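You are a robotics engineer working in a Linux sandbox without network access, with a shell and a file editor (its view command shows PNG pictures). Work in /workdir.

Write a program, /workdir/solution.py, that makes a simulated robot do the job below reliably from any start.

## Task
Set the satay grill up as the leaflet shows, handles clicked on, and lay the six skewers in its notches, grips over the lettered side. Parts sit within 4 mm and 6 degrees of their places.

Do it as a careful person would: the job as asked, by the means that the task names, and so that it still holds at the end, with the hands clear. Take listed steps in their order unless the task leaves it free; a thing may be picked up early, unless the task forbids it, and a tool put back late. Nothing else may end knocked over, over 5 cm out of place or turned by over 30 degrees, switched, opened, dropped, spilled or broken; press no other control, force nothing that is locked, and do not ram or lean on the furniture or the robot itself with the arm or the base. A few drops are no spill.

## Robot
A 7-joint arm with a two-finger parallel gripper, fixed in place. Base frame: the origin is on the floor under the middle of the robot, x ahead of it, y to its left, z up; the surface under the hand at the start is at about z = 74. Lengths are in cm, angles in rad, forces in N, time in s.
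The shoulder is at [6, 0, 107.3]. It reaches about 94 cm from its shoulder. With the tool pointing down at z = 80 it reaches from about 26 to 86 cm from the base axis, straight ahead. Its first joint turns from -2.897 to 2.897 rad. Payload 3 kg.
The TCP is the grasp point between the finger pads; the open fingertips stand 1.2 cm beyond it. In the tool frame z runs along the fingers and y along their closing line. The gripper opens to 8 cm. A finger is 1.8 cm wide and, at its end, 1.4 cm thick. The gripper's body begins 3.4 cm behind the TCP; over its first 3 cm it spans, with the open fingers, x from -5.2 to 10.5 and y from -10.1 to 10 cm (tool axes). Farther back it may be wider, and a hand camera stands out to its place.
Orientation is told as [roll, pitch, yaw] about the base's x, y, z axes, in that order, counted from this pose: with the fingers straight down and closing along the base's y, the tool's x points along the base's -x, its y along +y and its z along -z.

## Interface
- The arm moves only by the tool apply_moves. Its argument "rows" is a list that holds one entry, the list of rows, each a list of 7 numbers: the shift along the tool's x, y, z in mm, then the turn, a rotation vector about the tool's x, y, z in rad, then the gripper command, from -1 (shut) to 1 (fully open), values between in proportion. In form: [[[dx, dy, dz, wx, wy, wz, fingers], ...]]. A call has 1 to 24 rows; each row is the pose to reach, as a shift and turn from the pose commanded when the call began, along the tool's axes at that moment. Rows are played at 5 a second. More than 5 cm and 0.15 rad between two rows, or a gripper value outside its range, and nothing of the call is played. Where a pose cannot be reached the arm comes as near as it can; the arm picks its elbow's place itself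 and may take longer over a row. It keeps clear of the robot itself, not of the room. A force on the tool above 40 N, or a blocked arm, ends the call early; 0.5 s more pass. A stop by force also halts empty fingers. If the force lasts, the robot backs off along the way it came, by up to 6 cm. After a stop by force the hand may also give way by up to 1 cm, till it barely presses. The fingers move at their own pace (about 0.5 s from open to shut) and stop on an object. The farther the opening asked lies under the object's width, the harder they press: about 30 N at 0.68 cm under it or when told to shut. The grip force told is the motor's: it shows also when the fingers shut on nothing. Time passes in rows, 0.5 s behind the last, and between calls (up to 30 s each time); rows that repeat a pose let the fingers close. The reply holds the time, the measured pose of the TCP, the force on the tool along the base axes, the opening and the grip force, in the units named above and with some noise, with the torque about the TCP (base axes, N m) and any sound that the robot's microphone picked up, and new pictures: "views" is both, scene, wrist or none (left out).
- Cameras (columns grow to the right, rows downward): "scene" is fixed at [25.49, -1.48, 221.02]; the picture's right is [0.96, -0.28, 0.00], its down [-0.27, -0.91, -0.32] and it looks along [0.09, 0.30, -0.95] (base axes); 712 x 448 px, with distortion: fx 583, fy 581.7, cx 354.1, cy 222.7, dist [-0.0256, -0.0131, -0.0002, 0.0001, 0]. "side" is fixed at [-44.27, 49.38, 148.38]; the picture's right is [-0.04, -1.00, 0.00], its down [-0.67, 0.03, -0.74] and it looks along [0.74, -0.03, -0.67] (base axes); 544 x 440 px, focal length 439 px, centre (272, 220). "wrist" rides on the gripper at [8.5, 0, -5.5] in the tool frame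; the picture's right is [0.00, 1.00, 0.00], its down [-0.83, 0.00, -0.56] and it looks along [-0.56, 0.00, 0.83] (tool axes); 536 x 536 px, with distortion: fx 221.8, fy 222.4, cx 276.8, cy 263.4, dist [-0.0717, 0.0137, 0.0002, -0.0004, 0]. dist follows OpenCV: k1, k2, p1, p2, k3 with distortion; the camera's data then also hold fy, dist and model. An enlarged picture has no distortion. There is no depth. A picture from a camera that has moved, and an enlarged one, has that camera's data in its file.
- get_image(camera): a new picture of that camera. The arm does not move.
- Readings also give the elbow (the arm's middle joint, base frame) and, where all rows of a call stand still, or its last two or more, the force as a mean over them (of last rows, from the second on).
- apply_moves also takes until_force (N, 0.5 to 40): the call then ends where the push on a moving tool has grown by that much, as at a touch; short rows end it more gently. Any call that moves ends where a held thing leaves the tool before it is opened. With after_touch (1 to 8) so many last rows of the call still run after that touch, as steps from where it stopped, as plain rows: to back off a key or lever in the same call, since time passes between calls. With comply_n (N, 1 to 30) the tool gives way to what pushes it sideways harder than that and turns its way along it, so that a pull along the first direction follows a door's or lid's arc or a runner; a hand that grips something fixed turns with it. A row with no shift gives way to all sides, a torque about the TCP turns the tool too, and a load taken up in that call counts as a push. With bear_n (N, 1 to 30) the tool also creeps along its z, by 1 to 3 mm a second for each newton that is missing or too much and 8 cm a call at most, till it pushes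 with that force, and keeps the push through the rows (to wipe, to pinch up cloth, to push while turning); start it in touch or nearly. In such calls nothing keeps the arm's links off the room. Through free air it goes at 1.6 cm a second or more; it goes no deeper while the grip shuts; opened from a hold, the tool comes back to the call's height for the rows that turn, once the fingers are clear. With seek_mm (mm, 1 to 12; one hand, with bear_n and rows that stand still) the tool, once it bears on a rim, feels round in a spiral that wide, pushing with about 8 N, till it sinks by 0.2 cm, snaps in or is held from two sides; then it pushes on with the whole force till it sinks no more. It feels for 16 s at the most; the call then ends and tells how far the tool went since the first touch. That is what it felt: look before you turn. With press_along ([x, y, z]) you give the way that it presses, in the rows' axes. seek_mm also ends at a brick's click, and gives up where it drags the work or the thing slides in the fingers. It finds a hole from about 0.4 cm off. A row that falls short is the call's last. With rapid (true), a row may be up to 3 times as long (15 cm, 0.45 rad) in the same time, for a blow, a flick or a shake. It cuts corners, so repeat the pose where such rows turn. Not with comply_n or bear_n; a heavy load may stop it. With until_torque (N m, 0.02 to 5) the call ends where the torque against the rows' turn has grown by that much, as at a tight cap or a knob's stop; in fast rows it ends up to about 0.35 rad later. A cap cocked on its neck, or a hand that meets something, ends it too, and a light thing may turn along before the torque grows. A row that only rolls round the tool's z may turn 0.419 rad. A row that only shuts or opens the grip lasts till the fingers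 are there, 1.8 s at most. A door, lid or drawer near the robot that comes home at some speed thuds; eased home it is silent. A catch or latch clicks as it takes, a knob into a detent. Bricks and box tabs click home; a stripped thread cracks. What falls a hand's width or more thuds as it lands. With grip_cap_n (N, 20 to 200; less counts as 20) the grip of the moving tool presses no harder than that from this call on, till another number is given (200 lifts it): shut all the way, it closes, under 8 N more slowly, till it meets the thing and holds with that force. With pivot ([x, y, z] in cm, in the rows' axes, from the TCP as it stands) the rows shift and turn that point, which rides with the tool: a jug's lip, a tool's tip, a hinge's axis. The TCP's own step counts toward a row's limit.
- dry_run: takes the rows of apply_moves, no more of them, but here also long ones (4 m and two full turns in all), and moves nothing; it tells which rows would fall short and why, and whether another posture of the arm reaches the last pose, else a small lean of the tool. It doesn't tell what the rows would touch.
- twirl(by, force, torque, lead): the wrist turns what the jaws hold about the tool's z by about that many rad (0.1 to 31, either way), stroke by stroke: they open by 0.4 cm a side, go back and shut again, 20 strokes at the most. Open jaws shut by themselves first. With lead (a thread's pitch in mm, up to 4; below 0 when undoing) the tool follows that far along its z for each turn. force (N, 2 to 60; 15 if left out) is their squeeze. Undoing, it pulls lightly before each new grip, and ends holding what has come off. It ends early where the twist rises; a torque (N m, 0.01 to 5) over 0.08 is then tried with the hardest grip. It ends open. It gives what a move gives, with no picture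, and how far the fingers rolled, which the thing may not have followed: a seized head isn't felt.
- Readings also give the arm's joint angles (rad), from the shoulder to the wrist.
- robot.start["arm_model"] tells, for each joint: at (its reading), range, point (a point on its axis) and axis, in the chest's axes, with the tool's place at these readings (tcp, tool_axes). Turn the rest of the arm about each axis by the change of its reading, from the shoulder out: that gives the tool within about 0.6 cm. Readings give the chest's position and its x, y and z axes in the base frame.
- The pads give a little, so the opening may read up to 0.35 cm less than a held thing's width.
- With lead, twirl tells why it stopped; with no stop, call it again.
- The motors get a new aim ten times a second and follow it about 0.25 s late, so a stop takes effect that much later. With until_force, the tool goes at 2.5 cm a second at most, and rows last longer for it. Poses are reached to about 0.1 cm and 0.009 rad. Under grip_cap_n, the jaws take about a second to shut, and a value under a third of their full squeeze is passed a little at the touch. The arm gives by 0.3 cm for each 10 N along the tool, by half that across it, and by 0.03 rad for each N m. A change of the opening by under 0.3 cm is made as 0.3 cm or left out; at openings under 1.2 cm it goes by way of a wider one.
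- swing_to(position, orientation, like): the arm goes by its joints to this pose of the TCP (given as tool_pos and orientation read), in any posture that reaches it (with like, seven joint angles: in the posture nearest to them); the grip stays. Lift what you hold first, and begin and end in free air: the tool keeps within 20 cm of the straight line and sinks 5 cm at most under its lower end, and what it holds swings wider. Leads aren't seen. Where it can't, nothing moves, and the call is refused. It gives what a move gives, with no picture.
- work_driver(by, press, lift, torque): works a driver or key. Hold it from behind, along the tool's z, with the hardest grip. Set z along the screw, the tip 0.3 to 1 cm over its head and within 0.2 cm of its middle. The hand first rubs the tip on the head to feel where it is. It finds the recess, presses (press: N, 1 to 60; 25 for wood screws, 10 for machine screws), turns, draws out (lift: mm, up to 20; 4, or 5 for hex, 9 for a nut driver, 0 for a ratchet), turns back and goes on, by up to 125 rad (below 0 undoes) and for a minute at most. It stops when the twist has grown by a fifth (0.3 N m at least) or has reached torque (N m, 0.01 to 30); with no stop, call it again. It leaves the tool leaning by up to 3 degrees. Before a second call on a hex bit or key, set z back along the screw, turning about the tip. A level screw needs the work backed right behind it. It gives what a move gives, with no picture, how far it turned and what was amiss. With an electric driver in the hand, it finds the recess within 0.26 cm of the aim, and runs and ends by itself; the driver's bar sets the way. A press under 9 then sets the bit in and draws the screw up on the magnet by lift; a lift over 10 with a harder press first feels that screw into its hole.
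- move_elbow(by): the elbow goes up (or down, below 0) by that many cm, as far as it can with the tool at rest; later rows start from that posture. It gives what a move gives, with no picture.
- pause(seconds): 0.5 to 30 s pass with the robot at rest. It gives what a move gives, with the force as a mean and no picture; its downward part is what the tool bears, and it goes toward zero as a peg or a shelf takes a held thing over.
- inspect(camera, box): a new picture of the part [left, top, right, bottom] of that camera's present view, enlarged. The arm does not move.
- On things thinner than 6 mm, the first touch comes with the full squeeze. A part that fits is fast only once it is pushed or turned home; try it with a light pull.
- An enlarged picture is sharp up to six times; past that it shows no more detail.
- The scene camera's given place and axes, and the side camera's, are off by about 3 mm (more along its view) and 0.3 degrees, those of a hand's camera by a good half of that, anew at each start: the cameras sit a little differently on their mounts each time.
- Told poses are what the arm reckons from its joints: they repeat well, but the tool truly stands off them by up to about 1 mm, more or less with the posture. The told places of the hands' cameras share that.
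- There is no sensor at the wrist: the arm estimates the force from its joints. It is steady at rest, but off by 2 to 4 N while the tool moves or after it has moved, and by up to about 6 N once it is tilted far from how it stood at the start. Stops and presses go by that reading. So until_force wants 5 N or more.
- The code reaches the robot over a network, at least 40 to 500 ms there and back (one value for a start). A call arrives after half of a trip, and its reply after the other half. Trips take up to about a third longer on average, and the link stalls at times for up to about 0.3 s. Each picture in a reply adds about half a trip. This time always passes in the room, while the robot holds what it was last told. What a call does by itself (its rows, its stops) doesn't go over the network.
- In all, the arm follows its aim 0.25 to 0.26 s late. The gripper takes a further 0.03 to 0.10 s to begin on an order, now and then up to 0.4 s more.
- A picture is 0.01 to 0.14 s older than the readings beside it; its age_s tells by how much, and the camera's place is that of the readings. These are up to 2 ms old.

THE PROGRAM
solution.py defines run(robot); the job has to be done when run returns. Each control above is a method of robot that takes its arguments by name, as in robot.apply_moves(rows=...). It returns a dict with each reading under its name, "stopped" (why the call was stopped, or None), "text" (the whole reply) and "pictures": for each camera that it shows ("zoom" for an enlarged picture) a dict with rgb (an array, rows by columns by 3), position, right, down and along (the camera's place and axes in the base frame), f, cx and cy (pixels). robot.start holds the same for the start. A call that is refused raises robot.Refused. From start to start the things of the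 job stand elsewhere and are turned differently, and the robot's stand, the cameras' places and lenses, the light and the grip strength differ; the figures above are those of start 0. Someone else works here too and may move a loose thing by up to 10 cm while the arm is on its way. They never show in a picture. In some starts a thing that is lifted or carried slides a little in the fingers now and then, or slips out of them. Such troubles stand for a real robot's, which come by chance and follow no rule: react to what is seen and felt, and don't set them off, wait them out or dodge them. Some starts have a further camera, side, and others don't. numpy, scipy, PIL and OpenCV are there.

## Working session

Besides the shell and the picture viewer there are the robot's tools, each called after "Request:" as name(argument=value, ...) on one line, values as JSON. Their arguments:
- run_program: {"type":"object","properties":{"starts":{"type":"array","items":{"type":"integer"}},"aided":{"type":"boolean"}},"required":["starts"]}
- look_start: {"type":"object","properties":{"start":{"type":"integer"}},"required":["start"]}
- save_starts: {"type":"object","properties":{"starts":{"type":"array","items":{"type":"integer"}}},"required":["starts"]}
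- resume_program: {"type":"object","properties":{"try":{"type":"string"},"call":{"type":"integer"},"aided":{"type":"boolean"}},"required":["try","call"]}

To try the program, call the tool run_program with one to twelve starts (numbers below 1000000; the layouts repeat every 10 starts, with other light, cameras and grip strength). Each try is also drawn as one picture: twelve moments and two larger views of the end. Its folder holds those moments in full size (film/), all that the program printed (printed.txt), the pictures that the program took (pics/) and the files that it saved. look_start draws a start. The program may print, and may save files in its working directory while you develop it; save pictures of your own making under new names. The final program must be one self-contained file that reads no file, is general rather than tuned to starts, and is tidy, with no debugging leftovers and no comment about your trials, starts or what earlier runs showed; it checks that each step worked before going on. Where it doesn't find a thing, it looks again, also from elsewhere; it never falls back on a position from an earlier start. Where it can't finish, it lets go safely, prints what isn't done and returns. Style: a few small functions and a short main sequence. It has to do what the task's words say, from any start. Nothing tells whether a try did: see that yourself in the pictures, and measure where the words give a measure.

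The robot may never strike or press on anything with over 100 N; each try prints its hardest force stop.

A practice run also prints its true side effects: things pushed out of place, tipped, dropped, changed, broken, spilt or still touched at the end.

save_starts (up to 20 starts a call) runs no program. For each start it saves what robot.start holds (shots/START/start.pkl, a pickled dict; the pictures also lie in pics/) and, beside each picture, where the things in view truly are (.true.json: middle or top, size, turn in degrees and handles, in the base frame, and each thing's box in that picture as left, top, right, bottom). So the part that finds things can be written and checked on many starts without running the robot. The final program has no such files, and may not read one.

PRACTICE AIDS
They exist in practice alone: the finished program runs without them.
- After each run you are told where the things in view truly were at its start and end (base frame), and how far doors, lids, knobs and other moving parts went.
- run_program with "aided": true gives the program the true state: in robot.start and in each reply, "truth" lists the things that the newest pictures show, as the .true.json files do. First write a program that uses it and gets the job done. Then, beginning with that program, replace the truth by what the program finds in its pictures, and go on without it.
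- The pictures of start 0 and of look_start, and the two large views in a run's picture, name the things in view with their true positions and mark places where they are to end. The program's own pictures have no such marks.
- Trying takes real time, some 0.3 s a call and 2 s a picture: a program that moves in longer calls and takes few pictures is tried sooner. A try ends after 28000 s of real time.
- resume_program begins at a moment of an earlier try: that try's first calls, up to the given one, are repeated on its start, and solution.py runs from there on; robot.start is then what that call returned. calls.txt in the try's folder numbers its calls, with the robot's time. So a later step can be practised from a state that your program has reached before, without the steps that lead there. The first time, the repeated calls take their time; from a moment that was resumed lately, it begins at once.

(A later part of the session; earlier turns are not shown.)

```bash
cd /workdir; ls; ls src tmp; wc -l src/*.py; cat tmp/build.sh; cat tmp/devtail.py
```

```text
old
pics
runs
shots
solution.py
src
start0
tmp
src:
a_geometry.py
b_parts.py
c_seeing.py
d_arm.py
e_bench.py
f_plans.py
g_job.py

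tmp:
a.png
b.png
build.sh
c.png
chain.py
dev.py
devtail.py
e1.py
e2.py
e3.py
e4.py
e5.py
e6.py
e7.py
e8.py
e9.py
ed.py
elbow.py
exp1.py
exp2.py
exp3.py
exp4.py
exp5.py
exp6.py
inhand.py
last.py
lg.sh
lib0.py
logs.py
m1.png
m2.png
mk.py
mkresume.py
mont.py
moved.py
o0.txt
o1
o1.txt
o2
o2.txt
p_4.png
p_above.png
p_leaf.png
pics.py
plan20.png
plan21.png
plan22.png
plan23.png
plan24.png
plan25.png
plan26.png
plan27.png
plan28.png
plan29.png
plan_view.py
rev.py
rt.py
stats.py
sum.sh
t1.py
t10.py
t11.py
t12.py
t13.py
t14.py
t15.py
t16.py
t17.py
t18.py
t2.py
t20.py
t21.py
t22.py
t23.py
t24.py
t25.py
t26.py
t27.py
t28.py
t29.py
t3.py
t30.py
t31.py
t32.py
t33.py
t34.py
t35.py
t36.py
t4.py
t5.py
t6.py
t7.py
t8.py
t9.py
things20.pkl
things21.pkl
things22.pkl
things23.pkl
things24.pkl
things25.pkl
things26.pkl
things27.pkl
things28.pkl
things29.pkl
tri.py
x1.py
x2.py
x3.py
x4.py
x_drop.py
  172 src/a_geometry.py
  202 src/b_parts.py
  270 src/c_seeing.py
  120 src/d_arm.py
  394 src/e_bench.py
  102 src/f_plans.py
  283 src/g_job.py
 1543 total
cd /workdir && cat src/[a-y]_*.py tmp/devtail.py > solution.py && python -c "import ast;ast.parse(open('solution.py').read())"


np.set_printoptions(precision=2, suppress=True, linewidth=200)
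DEV = {'truth': {}, 'calls': 0, 'time': 0}
def six(T):
    r = Rotation.from_matrix(T[:3, :3]).as_euler('xyz', degrees=True)
    return np.r_[T[:3, 3], r[::-1]].round(2) + 0.0
def true_pose(t):
    n = t['name']; x, y, z = t['centre']; a = t['yaw'] * DEG
    if 'firebox' in n: return FIREBOX, pose(x, y, z - 5.1, a)
    if 'grate' in n: return GRATE, pose(x, y, z - 2.25, a + PI / 2)
    if 'log' in n: return LOG, pose(x, y, z - 1.7, a + PI / 2)
    if 'handle' in n: return HANDLE, pose(x, y, z - 1.2, a + PI / 2)
    if 'rail' in n: return RAIL, pose(x, y, z - 1.8, a)
    if 'skewer' in n: return (SHRIMP if 'shrimp' in n else VEGETABLE), pose(x, y, z, a + PI / 2) @ pose(2.4)
    return None, None
def note(*items):
    out = []
    for i, item in enumerate(items):
        if isinstance(item, Fit):
            out.append(f'{six(item.pose)} s={item.support:.2f} n={item.points}')
            if i + 1 < len(items) and isinstance(items[i + 1], Kind):
                kind = items[i + 1]
                near = [(T, t) for t in DEV['truth'] for k, T in [true_pose(t)] if k is kind]
                if near:
                    T, t = min(near, key=lambda p: distance(p[0], item.pose))
                    e = six(inv(T) @ level(item.pose))[:4]
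                    e[3] = (e[3] + kind.period / DEG / 2) % (kind.period / DEG) - kind.period / DEG / 2
                    out.append(f"err={e.round(1) + 0.0}" + (f" tilt={t['tilt']}" if t.get('tilt') else ''))
        elif isinstance(item, Kind): out.append(item.name)
        elif isinstance(item, np.ndarray) and item.shape == (4, 4): out.append(str(six(item)))
        elif isinstance(item, (float, np.floating)): out.append(f'{item:.3f}')
        else: out.append(str(item))
    line = f"[{DEV['calls']} {DEV['time']:.0f}s] " + ' '.join(' '.join(out).split()).replace('[ ', '[').replace(' ]', ']')
    if DEV.get('offline'): print(line)
    else:
        with open('log.txt', 'a') as f: f.write(line + '\n')
def note_reply(reply, goal):
    DEV['calls'] += 1; DEV['time'] = reply['time']
    extra = [line for line in reply['text'].split('\n') if line.split(':')[0] not in reply and not line.startswith('stops so far')]
    tool = tool_at(*reply['tool_pos'], *reply['orientation'][::-1]); err = step_between(goal, tool)
    if reply['stopped'] or reply.get('heard') or extra or norm(err[:3]) > 0.4 or norm(err[3:]) > 0.04:
        note('  reply', reply['stopped'] or '', reply.get('heard', ''), ' | '.join(extra)[:170], 'at', tool, 'off', err, 'F', reply['force'], 'q', np.array(reply['joint angles']))
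def note_picture(arm, name):
    DEV['calls'] += 1
    import json
    with open('looks.txt', 'a') as f:
        f.write(json.dumps([DEV['calls'], name, arm.opening, arm.tool.tolist(), arm.reply['elbow'], arm.cameras[name].mount.tolist(), dev_state()]) + '\n')
def dev_start(robot, bench):
    import json
    DEV['truth'] = robot.start.get('truth', []); json.dump(DEV['truth'], open('truth.json', 'w'))
    DEV['bench'] = bench
def dev_truth(reply):
    new = reply.get('truth') or []
    if new:
        DEV['truth'] = new
        import json
        with open('truths.txt', 'a') as f: f.write(json.dumps([DEV['calls'], new]) + '\n')
def dev_score(tr):
    B=[true_pose(t)[1] for t in tr if 'firebox' in t['name']][0]
    if DEV.get('bench') and abs(wrap(heading(B) - heading(DEV['bench'].box.pose))) > 2: B = B @ pose(yaw=PI)
    out = []; worst = 0
    for seat in SEATS:
        P = seat.place.copy()
        if seat.kind is LOG: P[0, 3] = np.sign(P[0, 3]) * (9.3 if abs(P[0, 3]) > 6 else 3.9)
        c = [(T, t) for t in tr for k, T in [true_pose(t)] if k is seat.kind]
        if not c: out.append(seat.kind.name[:4] + '?'); continue
        T, t = min(c, key=lambda p: distance(p[0], B @ P))
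        e = (inv(B) @ T)[:3, 3] - P[:3, 3]; a = ((heading(T) - heading(B @ P)) / DEG + seat.kind.period / DEG / 2) % (seat.kind.period / DEG) - seat.kind.period / DEG / 2
        worst = max(worst, norm(e))
        if norm(e) > 0.25 or abs(a) > 3 or t['tilt'] > 3: out.append(f"{seat.kind.name[:4]}{P[0, 3]:.0f} {e.round(1) + 0.0} a{a:.0f} t{t['tilt']}")
    return f'worst {worst:.2f} ' + '; '.join(out[:5])
def dev_end(robot, bench):
    if not robot.start.get('truth'): return note('END')
    tr = []
    for cam in bench.arm.cameras:
        tr += [t for t in robot.get_image(camera=cam).get('truth', []) if t['centre'] not in [u['centre'] for u in tr]]
    note('END', dev_score(tr))
def dev_state():
    b = DEV.get('bench')
    if not b: return None
    ix = lambda t: b.things.index(t) if t in b.things else None
    return dict(things=[(t.kind.name, t.place.tolist(), ix(t.holder)) for t in b.things], held=ix(b.held), grip=b.grip.tolist() if b.held else None, centre=b.centre.tolist())
def dev_drops(plan):
    """plan: {kind name: list of row numbers after the pick at which the fingers open}"""
    follow = Arm.follow; count = {'rows': 0, 'held': None}
    def dropping(arm, path, **options):
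        b = DEV.get('bench'); held = b and b.held
        if held is not count['held']: count.update(rows=0, held=held)
        rows = plan.get(held.kind.name.split()[-1]) if held else None
        if rows and not options and arm.reply['finger_force'] > 2.5:
            k = rows[0] - count['rows']; count['rows'] += len(path)
            if k < len(path):
                rows.pop(0); k = max(k, 0); tool = arm.tool; path = path[:k + 3][:24]
                grip = lambda i: (arm.asked_opening if i < k else min(arm.opening + 1.0, 8)) / 4 - 1
                arm.reply = arm.robot.apply_moves(rows=[[[*(step_between(tool, T) * [10, 10, 10, 1, 1, 1]).tolist(), grip(i)] for i, T in enumerate(path)]])
                DEV['calls'] += 1; note('FORCED DROP', held.kind, path[k])
                follow(arm, [arm.tool] * 2); return False
        return follow(arm, path, **options)
    Arm.follow = dropping
def dev_dice(robot):
    return np.random.default_rng(int(robot.start['pictures']['wrist']['rgb'].sum()))
```

```bash
cd /workdir; cat src/a_geometry.py src/b_parts.py src/c_seeing.py
```

```text
"""Sets up the satay grill: handles, grate, charcoal, rails and skewers, in the leaflet's order.

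Lengths are in cm, angles in rad, poses are 4 x 4 matrices in the base frame.
"""
import itertools
from contextlib import suppress
from dataclasses import dataclass, field, replace
from functools import lru_cache

import cv2
import numpy as np
from numpy.linalg import inv, norm
from scipy import ndimage
from scipy.spatial import ConvexHull
from scipy.spatial.transform import Rotation

PI = np.pi
DEG = PI / 180


class Trouble(Exception):
    """A step did not go as planned."""


# ---------------------------------------------------------------- poses

def pose(x=0.0, y=0.0, z=0.0, yaw=0.0, pitch=0.0, roll=0.0):
    T = np.eye(4)
    T[:3, :3] = Rotation.from_euler('xyz', [roll, pitch, yaw]).as_matrix()
    T[:3, 3] = x, y, z
    return T


def step_pose(step):
    """The pose made of a shift and a rotation vector."""
    T = np.eye(4)
    T[:3, :3] = Rotation.from_rotvec(step[3:]).as_matrix()
    T[:3, 3] = step[:3]
    return T


def step_between(A, B):
    """The shift and rotation vector that lead from A to B, in A's axes."""
    D = inv(A) @ B
    return np.r_[D[:3, 3], Rotation.from_matrix(D[:3, :3]).as_rotvec()]


def shifted(T, x=0.0, y=0.0, z=0.0):
    S = T.copy()
    S[:3, 3] += x, y, z
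    return S


def apply(T, points):
    return np.asarray(points, float) @ T[:3, :3].T + T[:3, 3]


def heading(T):
    return np.arctan2(T[1, 0], T[0, 0])


def level(T):
    return pose(*T[:3, 3], heading(T))


def wrap(angle):
    return (angle + PI) % (2 * PI) - PI


def unit(v):
    return v / (norm(v, axis=-1, keepdims=True) + 1e-12)


def distance(A, B):
    return norm(A[:2, 3] - B[:2, 3])


# ---------------------------------------------------------------- shapes

@dataclass
class Solid:
    """The convex hull of some corners, grown by a radius."""
    corners: np.ndarray
    material: str
    radius: float = 0.0
    traced: bool = True


def span(extent):
    return (-extent, extent) if np.isscalar(extent) else sorted(extent)


def block(x, y, z, material, radius=0.0, traced=True):
    """A block; each extent is a pair of limits or a half width."""
    limits = [(low + radius, high - radius) for low, high in map(span, (x, y, z))]
    return Solid(np.array(list(itertools.product(*limits))), material, radius, traced)


def prism(outline, axis, extent, material, radius=0.0, traced=True):
    corners = [np.insert(np.array(point, float), axis, end) for point in outline for end in span(extent)]
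    return Solid(np.array(corners), material, radius, traced)


class Shape:
    """Convex solids, with the points along their edges that are looked for in pictures."""

    def __init__(self, solids, spacing=0.4):
        self.solids = solids
        self.materials = np.array([solid.material for solid in solids])
        self.corners = np.vstack([solid.corners for solid in solids])
        planes, samples, skin = [], [], []
        for index, solid in enumerate(solids):
            hull = ConvexHull(solid.corners)
            for a, b in {pair for face in hull.simplices for pair in itertools.combinations(sorted(face), 2)}:
                skin.append(np.linspace(*hull.points[[a, b]], int(norm(hull.points[a] - hull.points[b]) / 0.9) + 2))
            planes.append(np.unique(hull.equations.round(6), axis=0) - [0, 0, 0, solid.radius])
            if solid.traced:
                samples += [[*row, solid.radius, index] for row in self.edge_samples(hull, spacing)]
        most = max(map(len, planes))
        self.planes = np.array([np.resize(faces, (most, 4)) for faces in planes])
        self.samples = np.array(samples).reshape(-1, 14)
        self.skin = np.unique(np.vstack(skin).round(1), axis=0)

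    @staticmethod
    def edge_samples(hull, spacing):
        """Rows of a point, its edge's direction and the normals of the two faces there."""
        for a, neighbours in enumerate(hull.neighbors):
            for b in neighbours:
                normal_a, normal_b = hull.equations[[a, b], :3]
                if a > b or normal_a @ normal_b > 0.9999:
                    continue
                start, end = hull.points[np.intersect1d(hull.simplices[a], hull.simplices[b])]
                length = norm(end - start)
                count = int(np.ceil(length / spacing)) if length > 0.15 else 0
                for share in (np.arange(count) + 0.5) / max(count, 1):
                    yield [*(start + share * (end - start)), *unit(end - start), *normal_a, *normal_b]

    def entries(self, T, eye, points):
        """Where the rays from the eye enter each solid: 1 is at the point, infinity a miss."""
        back = inv(T)
        eye = apply(back, eye)
        rate = np.einsum('nc,skc->nsk', apply(back, points) - eye, self.planes[..., :3]) + 1e-12
        crossing = -(self.planes[..., :3] @ eye + self.planes[..., 3]) / rate
        enter = np.where(rate < 0, crossing, 0).max(axis=2)
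        leave = np.where(rate > 0, crossing, np.inf).min(axis=2)
        return np.where((0 < enter) & (enter < leave), enter, np.inf)

    def outline(self, T, eye, others=()):
        """Visible silhouette points (on charcoal also creases), with their directions, normals and materials."""
        point = apply(T, self.samples[:, :3])
        along, normal_a, normal_b = (self.samples[:, i:i + 3] @ T[:3, :3].T for i in (3, 6, 9))
        ray = point - eye
        facing_a, facing_b = (-(normal * unit(ray)).sum(1) for normal in (normal_a, normal_b))
        owner = self.samples[:, 13].astype(int)
        crease = (np.minimum(facing_a, facing_b) > 0.15) & (self.materials[owner] == 'charcoal')
        keep = ((facing_a > 0) != (facing_b > 0)) | crease
        keep &= np.abs((unit(ray) * along).sum(1)) < 0.97
        keep &= (np.maximum(facing_a, facing_b) > 0.35) | (self.materials[owner] != 'teal')
        out = unit(np.cross(along, ray))
        out *= np.sign((out * (normal_a + normal_b)).sum(1))[:, None]
        point, along, out = (point + self.samples[:, 12:13] * out)[keep], along[keep], out[keep]
        owner, material = owner[keep], np.where(crease, 'crease', self.materials[owner])[keep]
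        entry = self.entries(T, eye, point + 0.12 * out)
        entry[np.arange(len(owner)), owner] = np.inf
        nearest, backdrop = entry.min(axis=1), self.materials[entry.argmin(axis=1)]
        keep = (nearest > 0.99) & (np.isinf(nearest) | (backdrop != material) | (material == 'steel'))
        for shape, place in others:
            for aside in (-0.1, 0.2):
                entry = shape.entries(place, eye, point + aside * out)
                blends = np.isfinite(entry[:, shape.materials == 'black']).any(axis=1) & (material == 'black')
                keep &= (entry.min(axis=1) > 1.02) & ~blends
        return point[keep], along[keep], out[keep], material[keep]


# ---------------------------------------------------------------- the kit

# The firebox: origin on the table, x along it, the lettered side towards -y.
TABLE = 74.0
LENGTH, WIDTH, WALL, FLOOR, RIM = 14.5, 7.3, 0.4, 2.0, 10.0
TAB, PEG_TOP, PEG_X, PEG_Y = 6.45, 7.85, 16.3, 2.4
LEDGE, SLOT_FLOOR, SLOT_Y = 4.2, 8.2, 6.32
NOTCHES = 4.5 * (np.arange(6) - 2.5)
NOTCH_FLOOR = 2.7
SIDES = (-1, 1)
STAND_SLOTS = [pose(0, 2.2 * side, 0.5) for side in SIDES]
BOARD_SIZE = (12.3, 15.3, 0.8)


def firebox_shape():
    solids = []
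    for side in SIDES:
        for x, y in ((LENGTH, (side * (WIDTH - WALL), side * WIDTH)), ((side * (LENGTH - WALL), side * LENGTH), WIDTH)):
            solids += [block(x, y, (RIM - 0.02, RIM), 'teal'), block(x, y, (FLOOR, RIM - 0.02), 'lining', traced=False)]
        solids += [block(LENGTH, (side * (WIDTH - 0.02), side * WIDTH), (FLOOR, RIM), 'teal'),
                   block((side * (LENGTH - 0.02), side * LENGTH), WIDTH, (FLOOR, RIM), 'teal'),
                   block((side * LENGTH, side * 17.5), 3.5, (TAB - 0.3, TAB), 'steel', traced=False)]
        solids += [block((side * 12.7, side * (LENGTH - WALL)), (end * 5.8, end * (WIDTH - WALL)), (7.7, RIM + 0.2),
                         'steel', traced=False) for end in SIDES]
    return Shape(solids + [block(LENGTH, WIDTH, (FLOOR, FLOOR + 1), 'lining', traced=False)], 0.8)


def grate_shape():
    bars = [block((x - 0.35, x + 0.35), 13.8, (0, 0.6), 'black', 0.05) for x in (-5.0, -1.67, 1.67, 5.0)]
    ribs = [block(5.4, (y - half, y + half), (0, 1.35), 'black', 0.1)
            for y, half in ((-11.9, 0.3), (-6.6, 0.3), (0, 0.55), (6.6, 0.3), (11.9, 0.3))]
    return Shape(bars + ribs + [block(2.0, 0.5, (1.0, 4.5), 'black', 0.2)], 0.7)


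def rail_shape():
    solids = [block(13.95, 0.15, (0, NOTCH_FLOOR), 'steel')]
    for left, right in zip(np.r_[-14.67, NOTCHES], np.r_[NOTCHES, 14.67]):
        tooth = [(max(left + 0.4, -13.95), NOTCH_FLOOR), (left + 0.72, 3.6), (right - 0.72, 3.6),
                 (min(right - 0.4, 13.95), NOTCH_FLOOR)]
        solids += [prism(tooth, 1, 0.15, 'steel'), block((left + 0.72, right - 0.72), 0.15, (3.59, 3.6), 'steel')]
    return Shape(solids + [block((x - 0.4, x + 0.4), 0.15, (2.69, NOTCH_FLOOR), 'steel') for x in NOTCHES])


def fallen_rail_shape():
    """The rail lying flat, its teeth towards +y."""
    return Shape([Solid(apply(pose(0, -1.8, 0.15, roll=-PI / 2), solid.corners), 'sheet') for solid in rail_shape().solids])


def skewer_shape(food_width, food_height):
    """Origin on the stick in the middle of the food, x towards the tip."""
    point = [(8.4, -0.28), (8.4, 0.28), (9.2, 0.1), (9.2, -0.1)]
    return Shape([block((-13.88, -9.25), 0.68, 0.58, 'brown', 0.25), block((-9.25, 8.4), 0.28, 0.1, 'bamboo'),
                  prism(point, 2, 0.1, 'bamboo'), block(5.15, food_width / 2, food_height / 2, 'food', traced=False)], 0.3)


@lru_cache(64)
def hand_shape(opening):
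    """The hand in the tool's frame."""
    solids = [prism([(-2.0, -3.4), (2.0, -3.4), (2.7, -10.6), (-2.7, -10.6)], 1, 10.2, 'white'),
              block((-5.2, -2.0), 1.7, (-8.2, -4.5), 'white'),
              prism([(9.4, -4.6), (10.9, -6.6), (9.0, -8.0), (7.6, -6.0)], 1, 1.6, 'camera'),
              block(4.6, (-9.2, 9.2), (-14.5, -10.6), 'white')]
    for side in SIDES:
        inner, outer = side * opening / 2, side * (opening / 2 + 1.4)
        shank = [(inner + side * 0.8, -0.55), (outer, -0.55), (outer + side * 1.1, -2.3),
                 (outer + side * 1.1, -3.4), (inner + side * 0.8, -3.4)]
        solids += [block(0.9, (inner, outer), (-0.55, 1.2), 'black'), prism(shank, 0, 1.05, 'white')]
    for solid in solids:
        solid.traced = False
    return Shape(solids)


def leaflet_shape():
    """The leaning sheet and the wall behind it; origin under the sheet's lower edge."""
    return Shape([prism([(0, 0), (14.9, 25.7), (16, 25.7), (16, 0)], 0, 21, 'paper'),
                  block(70, (16, 30), (0, 27), 'paper', traced=False)], 1.5)


def log_shape():
    return Shape([prism([(1.95 * np.cos(a), 1.7 + 1.95 * np.sin(a)) for a in np.arange(6) * PI / 3], 0, 4.25, 'charcoal')], 0.3)


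def handle_shape():
    return Shape([block(4.2, 1.1, (0, 1.35), 'brown'), block(4.2, 1.1, (1.3, 2.4), 'brown', 0.25)], 0.25)


def stand_shape():
    return Shape([block(9, 4, (0, 0.5), 'wood'), *(block((side * 7, side * 9), 4, (0, 1.5), 'wood') for side in SIDES)])


@dataclass(frozen=True)
class Patch:
    """Seen from above at height z, the material fills the rectangles inside and is absent from those outside."""
    material: str
    z: float
    inside: tuple
    outside: tuple


def ring(x, y, width):
    """Four rectangles round one of half widths x and y."""
    return (*(((side * x, side * (x + width)), y) for side in SIDES),
            *((x + width, (side * y, side * (y + width))) for side in SIDES))


def stripes(places, half_width, y):
    return tuple(((x - half_width, x + half_width), y) for x in places)


def leaflet_patches():
    """Three rows of drawings and the title."""
    rows = [Patch('ink', 1.73 * y, stripes((-13.6, 0, 13.6), 3, (y - 0.8, y + 0.8)),
                  stripes((-19.9, -6.8, 6.8, 19.9), 1, (y - 1, y + 1))) for y in (2.35, 6.5, 10.8)]
    return rows + [Patch('ink', 24.3, stripes([-11.5], 8.5, (13.7, 14.4)), stripes([9.5], 9.5, (13.7, 14.4)))]


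def skewer_patches(food):
    return [Patch('brown', 1.6, stripes([-11.6], 2.2, 0.5), (((-14, -9.2), (1.1, 1.9)), ((-14, -9.2), (-1.9, -1.1)))),
            Patch('food', 1.8, ((5, 1.2),), ((8, (2.0, 2.6)), (8, (-2.6, -2.0)), *stripes((-6.4, 6.4), 0.6, 2))),
            Patch(food, 1.8, stripes((-3.75, 3.75), 1.25, 1.2), ())]


@dataclass(frozen=True)
class Hold:
    """How a part is pinched: its width and top there, the fingertips' height, and the choices of place and angle.

    The fingers open by `release` to let it go; `ledges` are further places (x, z) where it may be pressed on.
    They close to `shut`, with at most `force` newtons.
    """
    width: float
    top: float
    tips: float
    along: tuple = (0.0,)
    pitches: tuple = (0.0,)
    yaws: tuple = (0.0, PI)
    release: float = 1.2
    ledges: tuple = ()
    shut: float = 0.0
    force: float = 200.0


@dataclass(eq=False)
class Kind:
    """A kind of thing; it looks the same again after a turn by `period`, and its origin rests `rest` above its support."""
    name: str
    count: int
    shape: Shape
    patches: list
    hold: Hold = None
    period: float = PI
    rest: float = 0.0


SKEWER_HOLD = Hold(1.4, 0.58, -0.55, (-11.0, -10.2, -12.6), (0.0, 15 * DEG, -15 * DEG, 30 * DEG),
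                   ledges=((-7.2, 0.1), (7.2, 0.1)), shut=1.03, force=20.0)
FIREBOX = Kind('firebox', 1, firebox_shape(), [Patch('wood', RIM, ((13.8, 6.6),), ring(14.4, 7.2, 1.2))])
LEAFLET = Kind('leaflet', 1, leaflet_shape(), leaflet_patches(), period=2 * PI)
BOARD = Kind('board', 1, Shape([block(*BOARD_SIZE[:2], (0, BOARD_SIZE[2]), 'white')], 0.8),
             [Patch('white', 0.8, ring(10.8, 13.8, 1.2), ring(12.7, 15.7, 1.2))])
STAND = Kind('rail stand', 1, stand_shape(), [Patch('wood', 0.8, ((8.7, 3.7),), ring(9.7, 4.7, 1.5))],
             Hold(2.0, 1.5, 0.7, (8.0, -8.0), yaws=(PI / 2, -PI / 2)))
HANDLE = Kind('handle', 2, handle_shape(), [Patch('brown', 1.3, ((4.0, 1.0),), ring(4.8, 1.9, 1.0))],
              Hold(2.2, 2.4, 1.2, (0.0, -2.0, 2.0), release=0.3))
GRATE = Kind('grate', 1, grate_shape(),
             [Patch('black', 0.5, stripes((-5.0, -1.67, 1.67, 5.0), 0.35, 13.5), stripes((-6.7, -3.33, 0, 3.33, 6.7), 0.5, 13.5))],
             Hold(1.0, 4.5, 2.8, pitches=(0.0, 15 * DEG)))
LOG = Kind('log', 4, log_shape(), [Patch('black', 1.8, ((4.0, 1.6),), ring(4.9, 2.5, 0.8))],
           Hold(3.9, 3.4, 1.2, (0.0, -3.3, 3.3), release=0.3))
RAIL = Kind('rail', 2, rail_shape(), [], Hold(0.3, 3.6, 2.3))
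FALLEN_RAIL = Kind('fallen rail', 0, fallen_rail_shape(), [], Hold(3.6, 0.3, -0.05, release=0.7), 2 * PI)
SHRIMP = Kind('shrimp skewer', 4, skewer_shape(3.3, 1.4), skewer_patches('orange'), SKEWER_HOLD, 2 * PI, 0.7)
VEGETABLE = Kind('vegetable skewer', 2, skewer_shape(2.9, 1.7), skewer_patches('green'), SKEWER_HOLD, 2 * PI, 0.8)


@dataclass(eq=False)
class Seat:
    """A place in the firebox; its part goes in by the poses in `way`, is let go `drop` above it and may look `play` off."""
    kind: Kind
    place: np.ndarray
    drop: float = 0.05
    play: float = 0.3
    way: tuple = ()


def skewer_seats(*notches):
    return [Seat(VEGETABLE if i % 3 == 1 else SHRIMP, pose(NOTCHES[i], 0, SLOT_FLOOR + NOTCH_FLOOR + 0.15, PI / 2), play=0.2)
            for i in notches]


HANDLE_SEATS = [Seat(HANDLE, pose(side * PEG_X, 0, TAB, PI / 2), RIM + 0.12 - TAB - HANDLE.hold.tips) for side in SIDES]
GRATE_SEATS = [Seat(GRATE, pose(0, 0, LEDGE, PI / 2))]
LOG_SEATS = [Seat(LOG, pose(side * x, 0, LEDGE + 0.6, PI / 2), drop) for x, drop in ((9.33, 0.05), (3.85, 1.1)) for side in SIDES]
END_FIRST = (*(pose(x, 0, z, pitch=3.5 * DEG) for x, z in ((-0.45, 3.4), (-0.45, 1.85), (0.25, 1.85))), pose(0.15, 0, 1.2))
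RAIL_SEATS = [Seat(RAIL, pose(0, side * SLOT_Y, SLOT_FLOOR), play=0.6, way=END_FIRST) for side in SIDES]
SKEWER_SEATS = skewer_seats(1, 0, 2, 4, 3, 5)
SEATS = HANDLE_SEATS + GRATE_SEATS + LOG_SEATS + RAIL_SEATS + SKEWER_SEATS

# A fallen rail is laid aslant on the edge of the rail stand's blocks, where it comes to lean with its teeth up.
RAIL_PROPS = [Seat(FALLEN_RAIL, pose(yaw=yaw) @ pose(0, -4, 1.5, roll=slant * DEG) @ pose(0, -0.5))
              for slant in (20, 14, 7, 0) for yaw in (0, PI)]


# ---------------------------------------------------------------- pictures

def ramp(value, low, high):
    return np.clip((value - low) / (high - low), 0, 1)


def likeness(material, colour):
    """How well colours (log brightness, log red/green, log green/blue) suit a material, 0 to 1."""
    _, red, yellow = np.moveaxis(colour, -1, 0)
    if material == 'teal':
        return ramp(-red, 0.06, 0.2) * ramp(yellow, 0.5, 0.3)
    if material == 'brown':
        return ramp(red - 0.5 * yellow, 0.06, 0.14)
    if material == 'bamboo':
        return ramp(yellow - 0.7 * red, 0.08, 0.2) * ramp(red, -0.1, 0)
    if material == 'wood':
        return ramp(red, 0.05, 0.12) * ramp(yellow, 0.11, 0.2)
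    if material == 'green':
        return ramp(-red, 0.08, 0.2) * ramp(yellow, 0.25, 0.45)
    if material == 'orange':
        return ramp(red, 0.1, 0.2) * ramp(yellow, 0.15, 0.3) * ramp(yellow - 2.5 * red, 0.1, -0.1)
    if material == 'food':
        return ramp(np.hypot(red, yellow), 0.18, 0.32)
    return ramp(np.hypot(red, yellow), 0.2, 0.1)


@dataclass
class Camera:
    """What has been learnt about a camera: the error of its told pose, and its colour cast."""
    mount: np.ndarray = field(default_factory=lambda: np.eye(4))
    greys: list = field(default_factory=list)

    @property
    def cast(self):
        return np.r_[0, np.median(self.greys[:7], axis=0)]


class View:
    """A picture with its geometry; `hidden` lists (shape, pose) of what rides in front of the lens."""

    def __init__(self, picture, camera, hidden=()):
        self.picture, self.camera, self.hidden = picture, camera, list(hidden)
        axes = np.column_stack([picture['right'], picture['down'], picture['along']])
        self.told = step_pose(np.r_[picture['position'], Rotation.from_matrix(axes).as_rotvec()])
        rgb = picture['rgb'].astype(np.float32) + 4
        red, green, blue = cv2.split(np.log(cv2.GaussianBlur(rgb, (0, 0), 0.8)))
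        self.image = cv2.merge([np.log(cv2.GaussianBlur(rgb.mean(axis=2), (0, 0), 0.6)), red - green, green - blue])
        camera.greys.append(np.percentile(self.image[::4, ::4, 1:], 20, axis=(0, 1)))

    @property
    def frame(self):
        return self.told @ self.camera.mount

    @property
    def eye(self):
        return self.frame[:3, 3]

    def project(self, points):
        """Pixel positions; far outside the picture for points that the lens does not take in."""
        local = apply(inv(self.frame), points)
        depth = np.maximum(local[..., 2], 1e-3)
        x, y = np.clip(local[..., 0] / depth, -2, 2), np.clip(local[..., 1] / depth, -2, 2)
        k1, k2, p1, p2, k3 = self.picture.get('dist', np.zeros(5))
        r2 = x * x + y * y
        gain = 1 + r2 * (k1 + r2 * (k2 + r2 * k3))
        u = self.picture['f'] * (x * gain + 2 * p1 * x * y + p2 * (r2 + 2 * x * x)) + self.picture['cx']
        v = self.picture.get('fy', self.picture['f']) * (y * gain + p1 * (r2 + 2 * y * y) + 2 * p2 * x * y) + self.picture['cy']
        return np.where(((r2 < 3.5) & (depth > 1))[..., None], np.stack([u, v], -1) - 0.5, -1000.0)

    def sees(self, points, margin=3):
        pixel = self.project(points)
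        return ((pixel > margin) & (pixel < np.array(self.image.shape[1::-1]) - 1 - margin)).all(axis=-1)

    def clear_to(self, point, others):
        """Whether nothing that is known stands between the lens and a point."""
        return all(shape.entries(T, self.eye, [point]).min() > 1 for shape, T in [*self.hidden, *others])

    def colours(self, points):
        """The colours at a two-dimensional array of points."""
        pixel = self.project(points).astype(np.float32)
        return cv2.remap(self.image, pixel, None, cv2.INTER_LINEAR, borderMode=cv2.BORDER_REPLICATE) - self.camera.cast


# ---------------------------------------------------------------- spotting things

CELL = 0.4


class Chart:
    """A view redrawn as seen from straight above, over a square about a centre."""

    def __init__(self, view, centre, half):
        self.view, self.layers = view, {}
        steps = np.arange(-half, half, CELL)
        self.grid = np.stack([*np.meshgrid(centre[0] + steps, centre[1] + steps), np.full((len(steps),) * 2, centre[2])], -1)

    def layer(self, material, z):
        """How much each cell at that height looks like the material."""
        if (material, z) not in self.layers:
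            points = self.grid + [0, 0, z]
            colour = self.view.colours(points).astype(np.float32)
            window = np.ones((int((13 if material == 'black' else 6.2) / CELL) | 1,) * 2)
            darkness = cv2.morphologyEx(colour[..., 0], cv2.MORPH_BLACKHAT, window)
            if material == 'ink':
                suits = ramp(darkness, 0.1, 0.35)
            elif material == 'white':
                backdrop = colour[..., 0] + darkness
                suits = ramp(backdrop - cv2.blur(backdrop, window.shape), 0, 0.05)
            elif material == 'black':
                suits = ramp(darkness, 0.4, 0.85) * ramp(np.hypot(colour[..., 1], colour[..., 2]), 0.3, 0.18)
            elif material == 'brown':
                suits = ramp(darkness, 0.15, 0.35) * likeness('brown', colour)
            else:
                suits = likeness(material, colour)
            self.layers[material, z] = (suits * self.view.sees(points)).astype(np.float32)
        return self.layers[material, z]

    def spot(self, kind, least=0.3):
        """The places that look like this kind of thing, as (score, pose), best first."""
        best, best_yaw = np.zeros((2, *self.grid.shape[:2]))
        turns = int(kind.period * min(np.ptp(kind.shape.corners[:, :2], axis=0).max(), 22) / 1.4)
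        for yaw in np.arange(turns) * kind.period / turns:
            scores = [cv2.filter2D(self.layer(patch.material, patch.z), -1, stencil(patch, yaw))
                      for patch in kind.patches]
            score = np.prod(np.maximum(scores, 0.03), axis=0) ** (1 / len(scores))
            best_yaw[score > best], best = yaw, np.maximum(best, score)
        peaks = np.nonzero((best > least) & (best == ndimage.maximum_filter(best, int(4 / CELL))))
        spots = [(score, pose(*point + [0, 0, kind.rest], yaw))
                 for score, point, yaw in zip(best[peaks], self.grid[peaks], best_yaw[peaks])]
        return sorted(spots, key=lambda spot: -spot[0])


@lru_cache(2048)
def stencil(patch, yaw):
    """The filter that takes the mean inside a turned patch less the mean outside it."""
    size = max(np.hypot(max(np.abs(span(x))), max(np.abs(span(y)))) for x, y in patch.inside + patch.outside)
    steps = CELL * np.arange(-int(size / CELL) - 1, int(size / CELL) + 2)
    turned = (steps[None] + 1j * steps[:, None]) * np.exp(-1j * yaw)

    def within(value, extent):
        low, high = span(extent)
        return ramp(np.minimum(value - low, high - value), -CELL / 2, CELL / 2)

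    def mean(rectangles):
        cover = sum(within(turned.real, x) * within(turned.imag, y) for x, y in rectangles)
        return cover / max(np.sum(cover), 1)

    return (mean(patch.inside) - 1.8 * mean(patch.outside)).astype(np.float32)


# ---------------------------------------------------------------- fitting shapes to edges

NOISE, FAINT = 4, 0.07


def edge_candidates(view, shape, T, reach, others):
    """For each outline point: how a step of the part or camera moves it, and the edges found across it."""
    point, along, out, material = shape.outline(T, view.eye, [*view.hidden, *others])
    seen = view.sees(point, 6)
    point, along, out, material = point[seen], along[seen], out[seen], material[seen]
    if len(point) == 0:
        return np.zeros((0, 12)), np.zeros((0, 41)), np.zeros((0, 41)), np.zeros(0)
    pixel = 0.02 / norm(view.project(point + 0.02 * out) - view.project(point), axis=1)
    stride = np.maximum(0.7 * pixel, reach / 20)[:, None]
    offset = stride * np.arange(-23, 24)
    line = point[:, None] + offset[..., None] * out[:, None]
    taps = np.array([view.colours(line + k * along[:, None]) for k in (-0.24, -0.12, 0, 0.12, 0.24)])
    colour = taps.mean(axis=0)
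    change, noise = (norm((c[:, 2:] - c[:, :-2]) * [1, 1.2, 1], axis=2) for c in (colour, (taps[:2] - taps[3:]).sum(axis=0) / 4))
    before, middle, after = change[:, 1:-3], change[:, 2:-2], change[:, 3:-1]
    peak = (middle >= before) & (middle > after)
    offset = offset[:, 3:-3] + peak * stride * 0.5 * (after - before) / np.maximum(2 * middle - before - after, 1e-6)
    faint = np.clip(NOISE * np.median(noise, axis=1, keepdims=True), FAINT, 0.25)
    strength = peak * middle ** 2 / (middle ** 2 + faint ** 2)
    for name in set(material):
        own = colour[material == name]
        strength[material == name] *= np.maximum(*(edge_likeness(name, own[:, k:k - 6], own[:, 6:]) for k in (0, 1)))
    levers = []
    for frame, sign in ((T, 1), (view.frame, -1)):
        normal = sign * out @ frame[:3, :3]
        levers += [normal, np.cross(apply(inv(frame), point), normal)]
    return np.hstack(levers), offset, strength, pixel


def edge_likeness(material, inside, outside):
    """How well the colours on the two sides of an edge suit the material, 0 to 1."""
    brighter = ramp(outside[..., 0] - inside[..., 0], 0.05, 0.35)
    if material in ('steel', 'sheet', 'paper', 'white'):
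        return 1
    if material == 'black':
        return brighter * (0.4 + 0.6 * likeness('plain', inside))
    if material == 'charcoal':
        return (0.7 + 0.3 * brighter) * (0.3 + 0.7 * likeness('plain', inside))
    if material == 'crease':
        return 0.3 + 0.7 * likeness('plain', inside) * likeness('plain', outside)
    return likeness(material, inside) * (1 - 0.7 * likeness(material, outside))


def vote(lever, offset, strength, slack, reach):
    """The step within reach that brings the most outline points onto edges, found by sampling round the best so far."""
    dice = np.random.default_rng(0).normal(size=(6, 500, 6))
    stride, rows = (offset[:, -1] - offset[:, 0]) / 40, np.arange(len(lever))
    spread = np.minimum(slack, 0.5 * reach / np.sqrt((lever ** 2).mean(axis=0) + 1e-9))
    merit = ndimage.gaussian_filter1d(ndimage.maximum_filter1d(strength, 3), 1.2, mode='constant')
    best = np.zeros((1, 6))
    for throw, width in zip(dice, (1, 0.7, 0.5, 0.3, 0.2, 0.1)):
        steps = np.vstack([best, np.resize(best, throw.shape) + throw * spread * width])
        columns = np.clip(np.round(steps @ lever.T / stride).astype(int) + 20, 0, 40)
        score = merit[rows, columns].mean(axis=1) - 0.008 * ((steps / slack) ** 2).sum(axis=1)
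        best = steps[np.argsort(-score)[:25]]
    return best[0]


@dataclass
class Fit:
    pose: np.ndarray
    support: float
    points: int

    def good(self, support=0.5, points=20):
        return self.support >= support and self.points >= points

    def merit(self, enough=300):
        return self.support ** 2 * min(self.points, enough)


def fit(shape, guess, views, slack, reach=0.6, others=(), mount_slack=(1e-6,) * 6):
    """Move a shape from the guess onto the pictures' edges.

    The slack says how far each of the six freedoms (in the shape's axes) is likely to be off.
    With mount_slack the camera's mount is corrected along with it.
    """
    T, camera = guess, views[0].camera
    mount = camera.mount
    stiffness = 1 / np.r_[slack, mount_slack] ** 2
    for reach in (reach, reach / 2, min(reach / 4, 0.2)):
        found = [edge_candidates(view, shape, T, reach, others) for view in views]
        lever, offset, strength, pixel = (np.concatenate(column) for column in zip(*found))
        if len(pixel) < 8:
            return Fit(guess, 0.0, len(pixel))
        drift = np.r_[step_between(guess, T), step_between(mount, camera.mount)]
        step, rows = np.zeros(12), np.arange(len(pixel))
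        if T is guess:
            step[:6] = vote(lever[:, :6], offset, strength, slack, reach)
        for share in (0.25, 0.2, 0.15, 0.15):
            window = np.hypot(share * reach, 1.2 * pixel)
            score = strength * np.exp(-0.5 * ((offset - (lever @ step)[:, None]) / window[:, None]) ** 2)
            best = score.argmax(axis=1)
            weight = score[rows, best] / (pixel ** 2 + 0.06 ** 2) * min(1, 40 * len(views) / len(pixel))
            step = np.linalg.solve((lever.T * weight) @ lever + np.diag(stiffness),
                                   lever.T @ (weight * offset[rows, best]) - stiffness * drift)
        T = T @ step_pose(step[:6])
        camera.mount = camera.mount @ step_pose(step[6:])
    near = np.abs(offset - (lever @ step)[:, None]) < (1.2 * pixel + 0.04)[:, None]
    return Fit(T, float(ramp((strength * near).max(axis=1), 0.15, 0.45).mean()), len(pixel))


def fit_sparingly(shape, guess, views, trials, others):
    """Fit with each (slack, reach) in turn; a freer fit counts only where it is clearly better."""
    best = None
    for slack, reach in trials:
        found = fit(shape, guess, views, slack, reach, others)
        note('   trial', found)  #DEV
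        if not best or found.good(max(best.support + 0.18, 0.5), 0.7 * best.points):
            best = found
        if best.good(0.82):
            break
    return best
```

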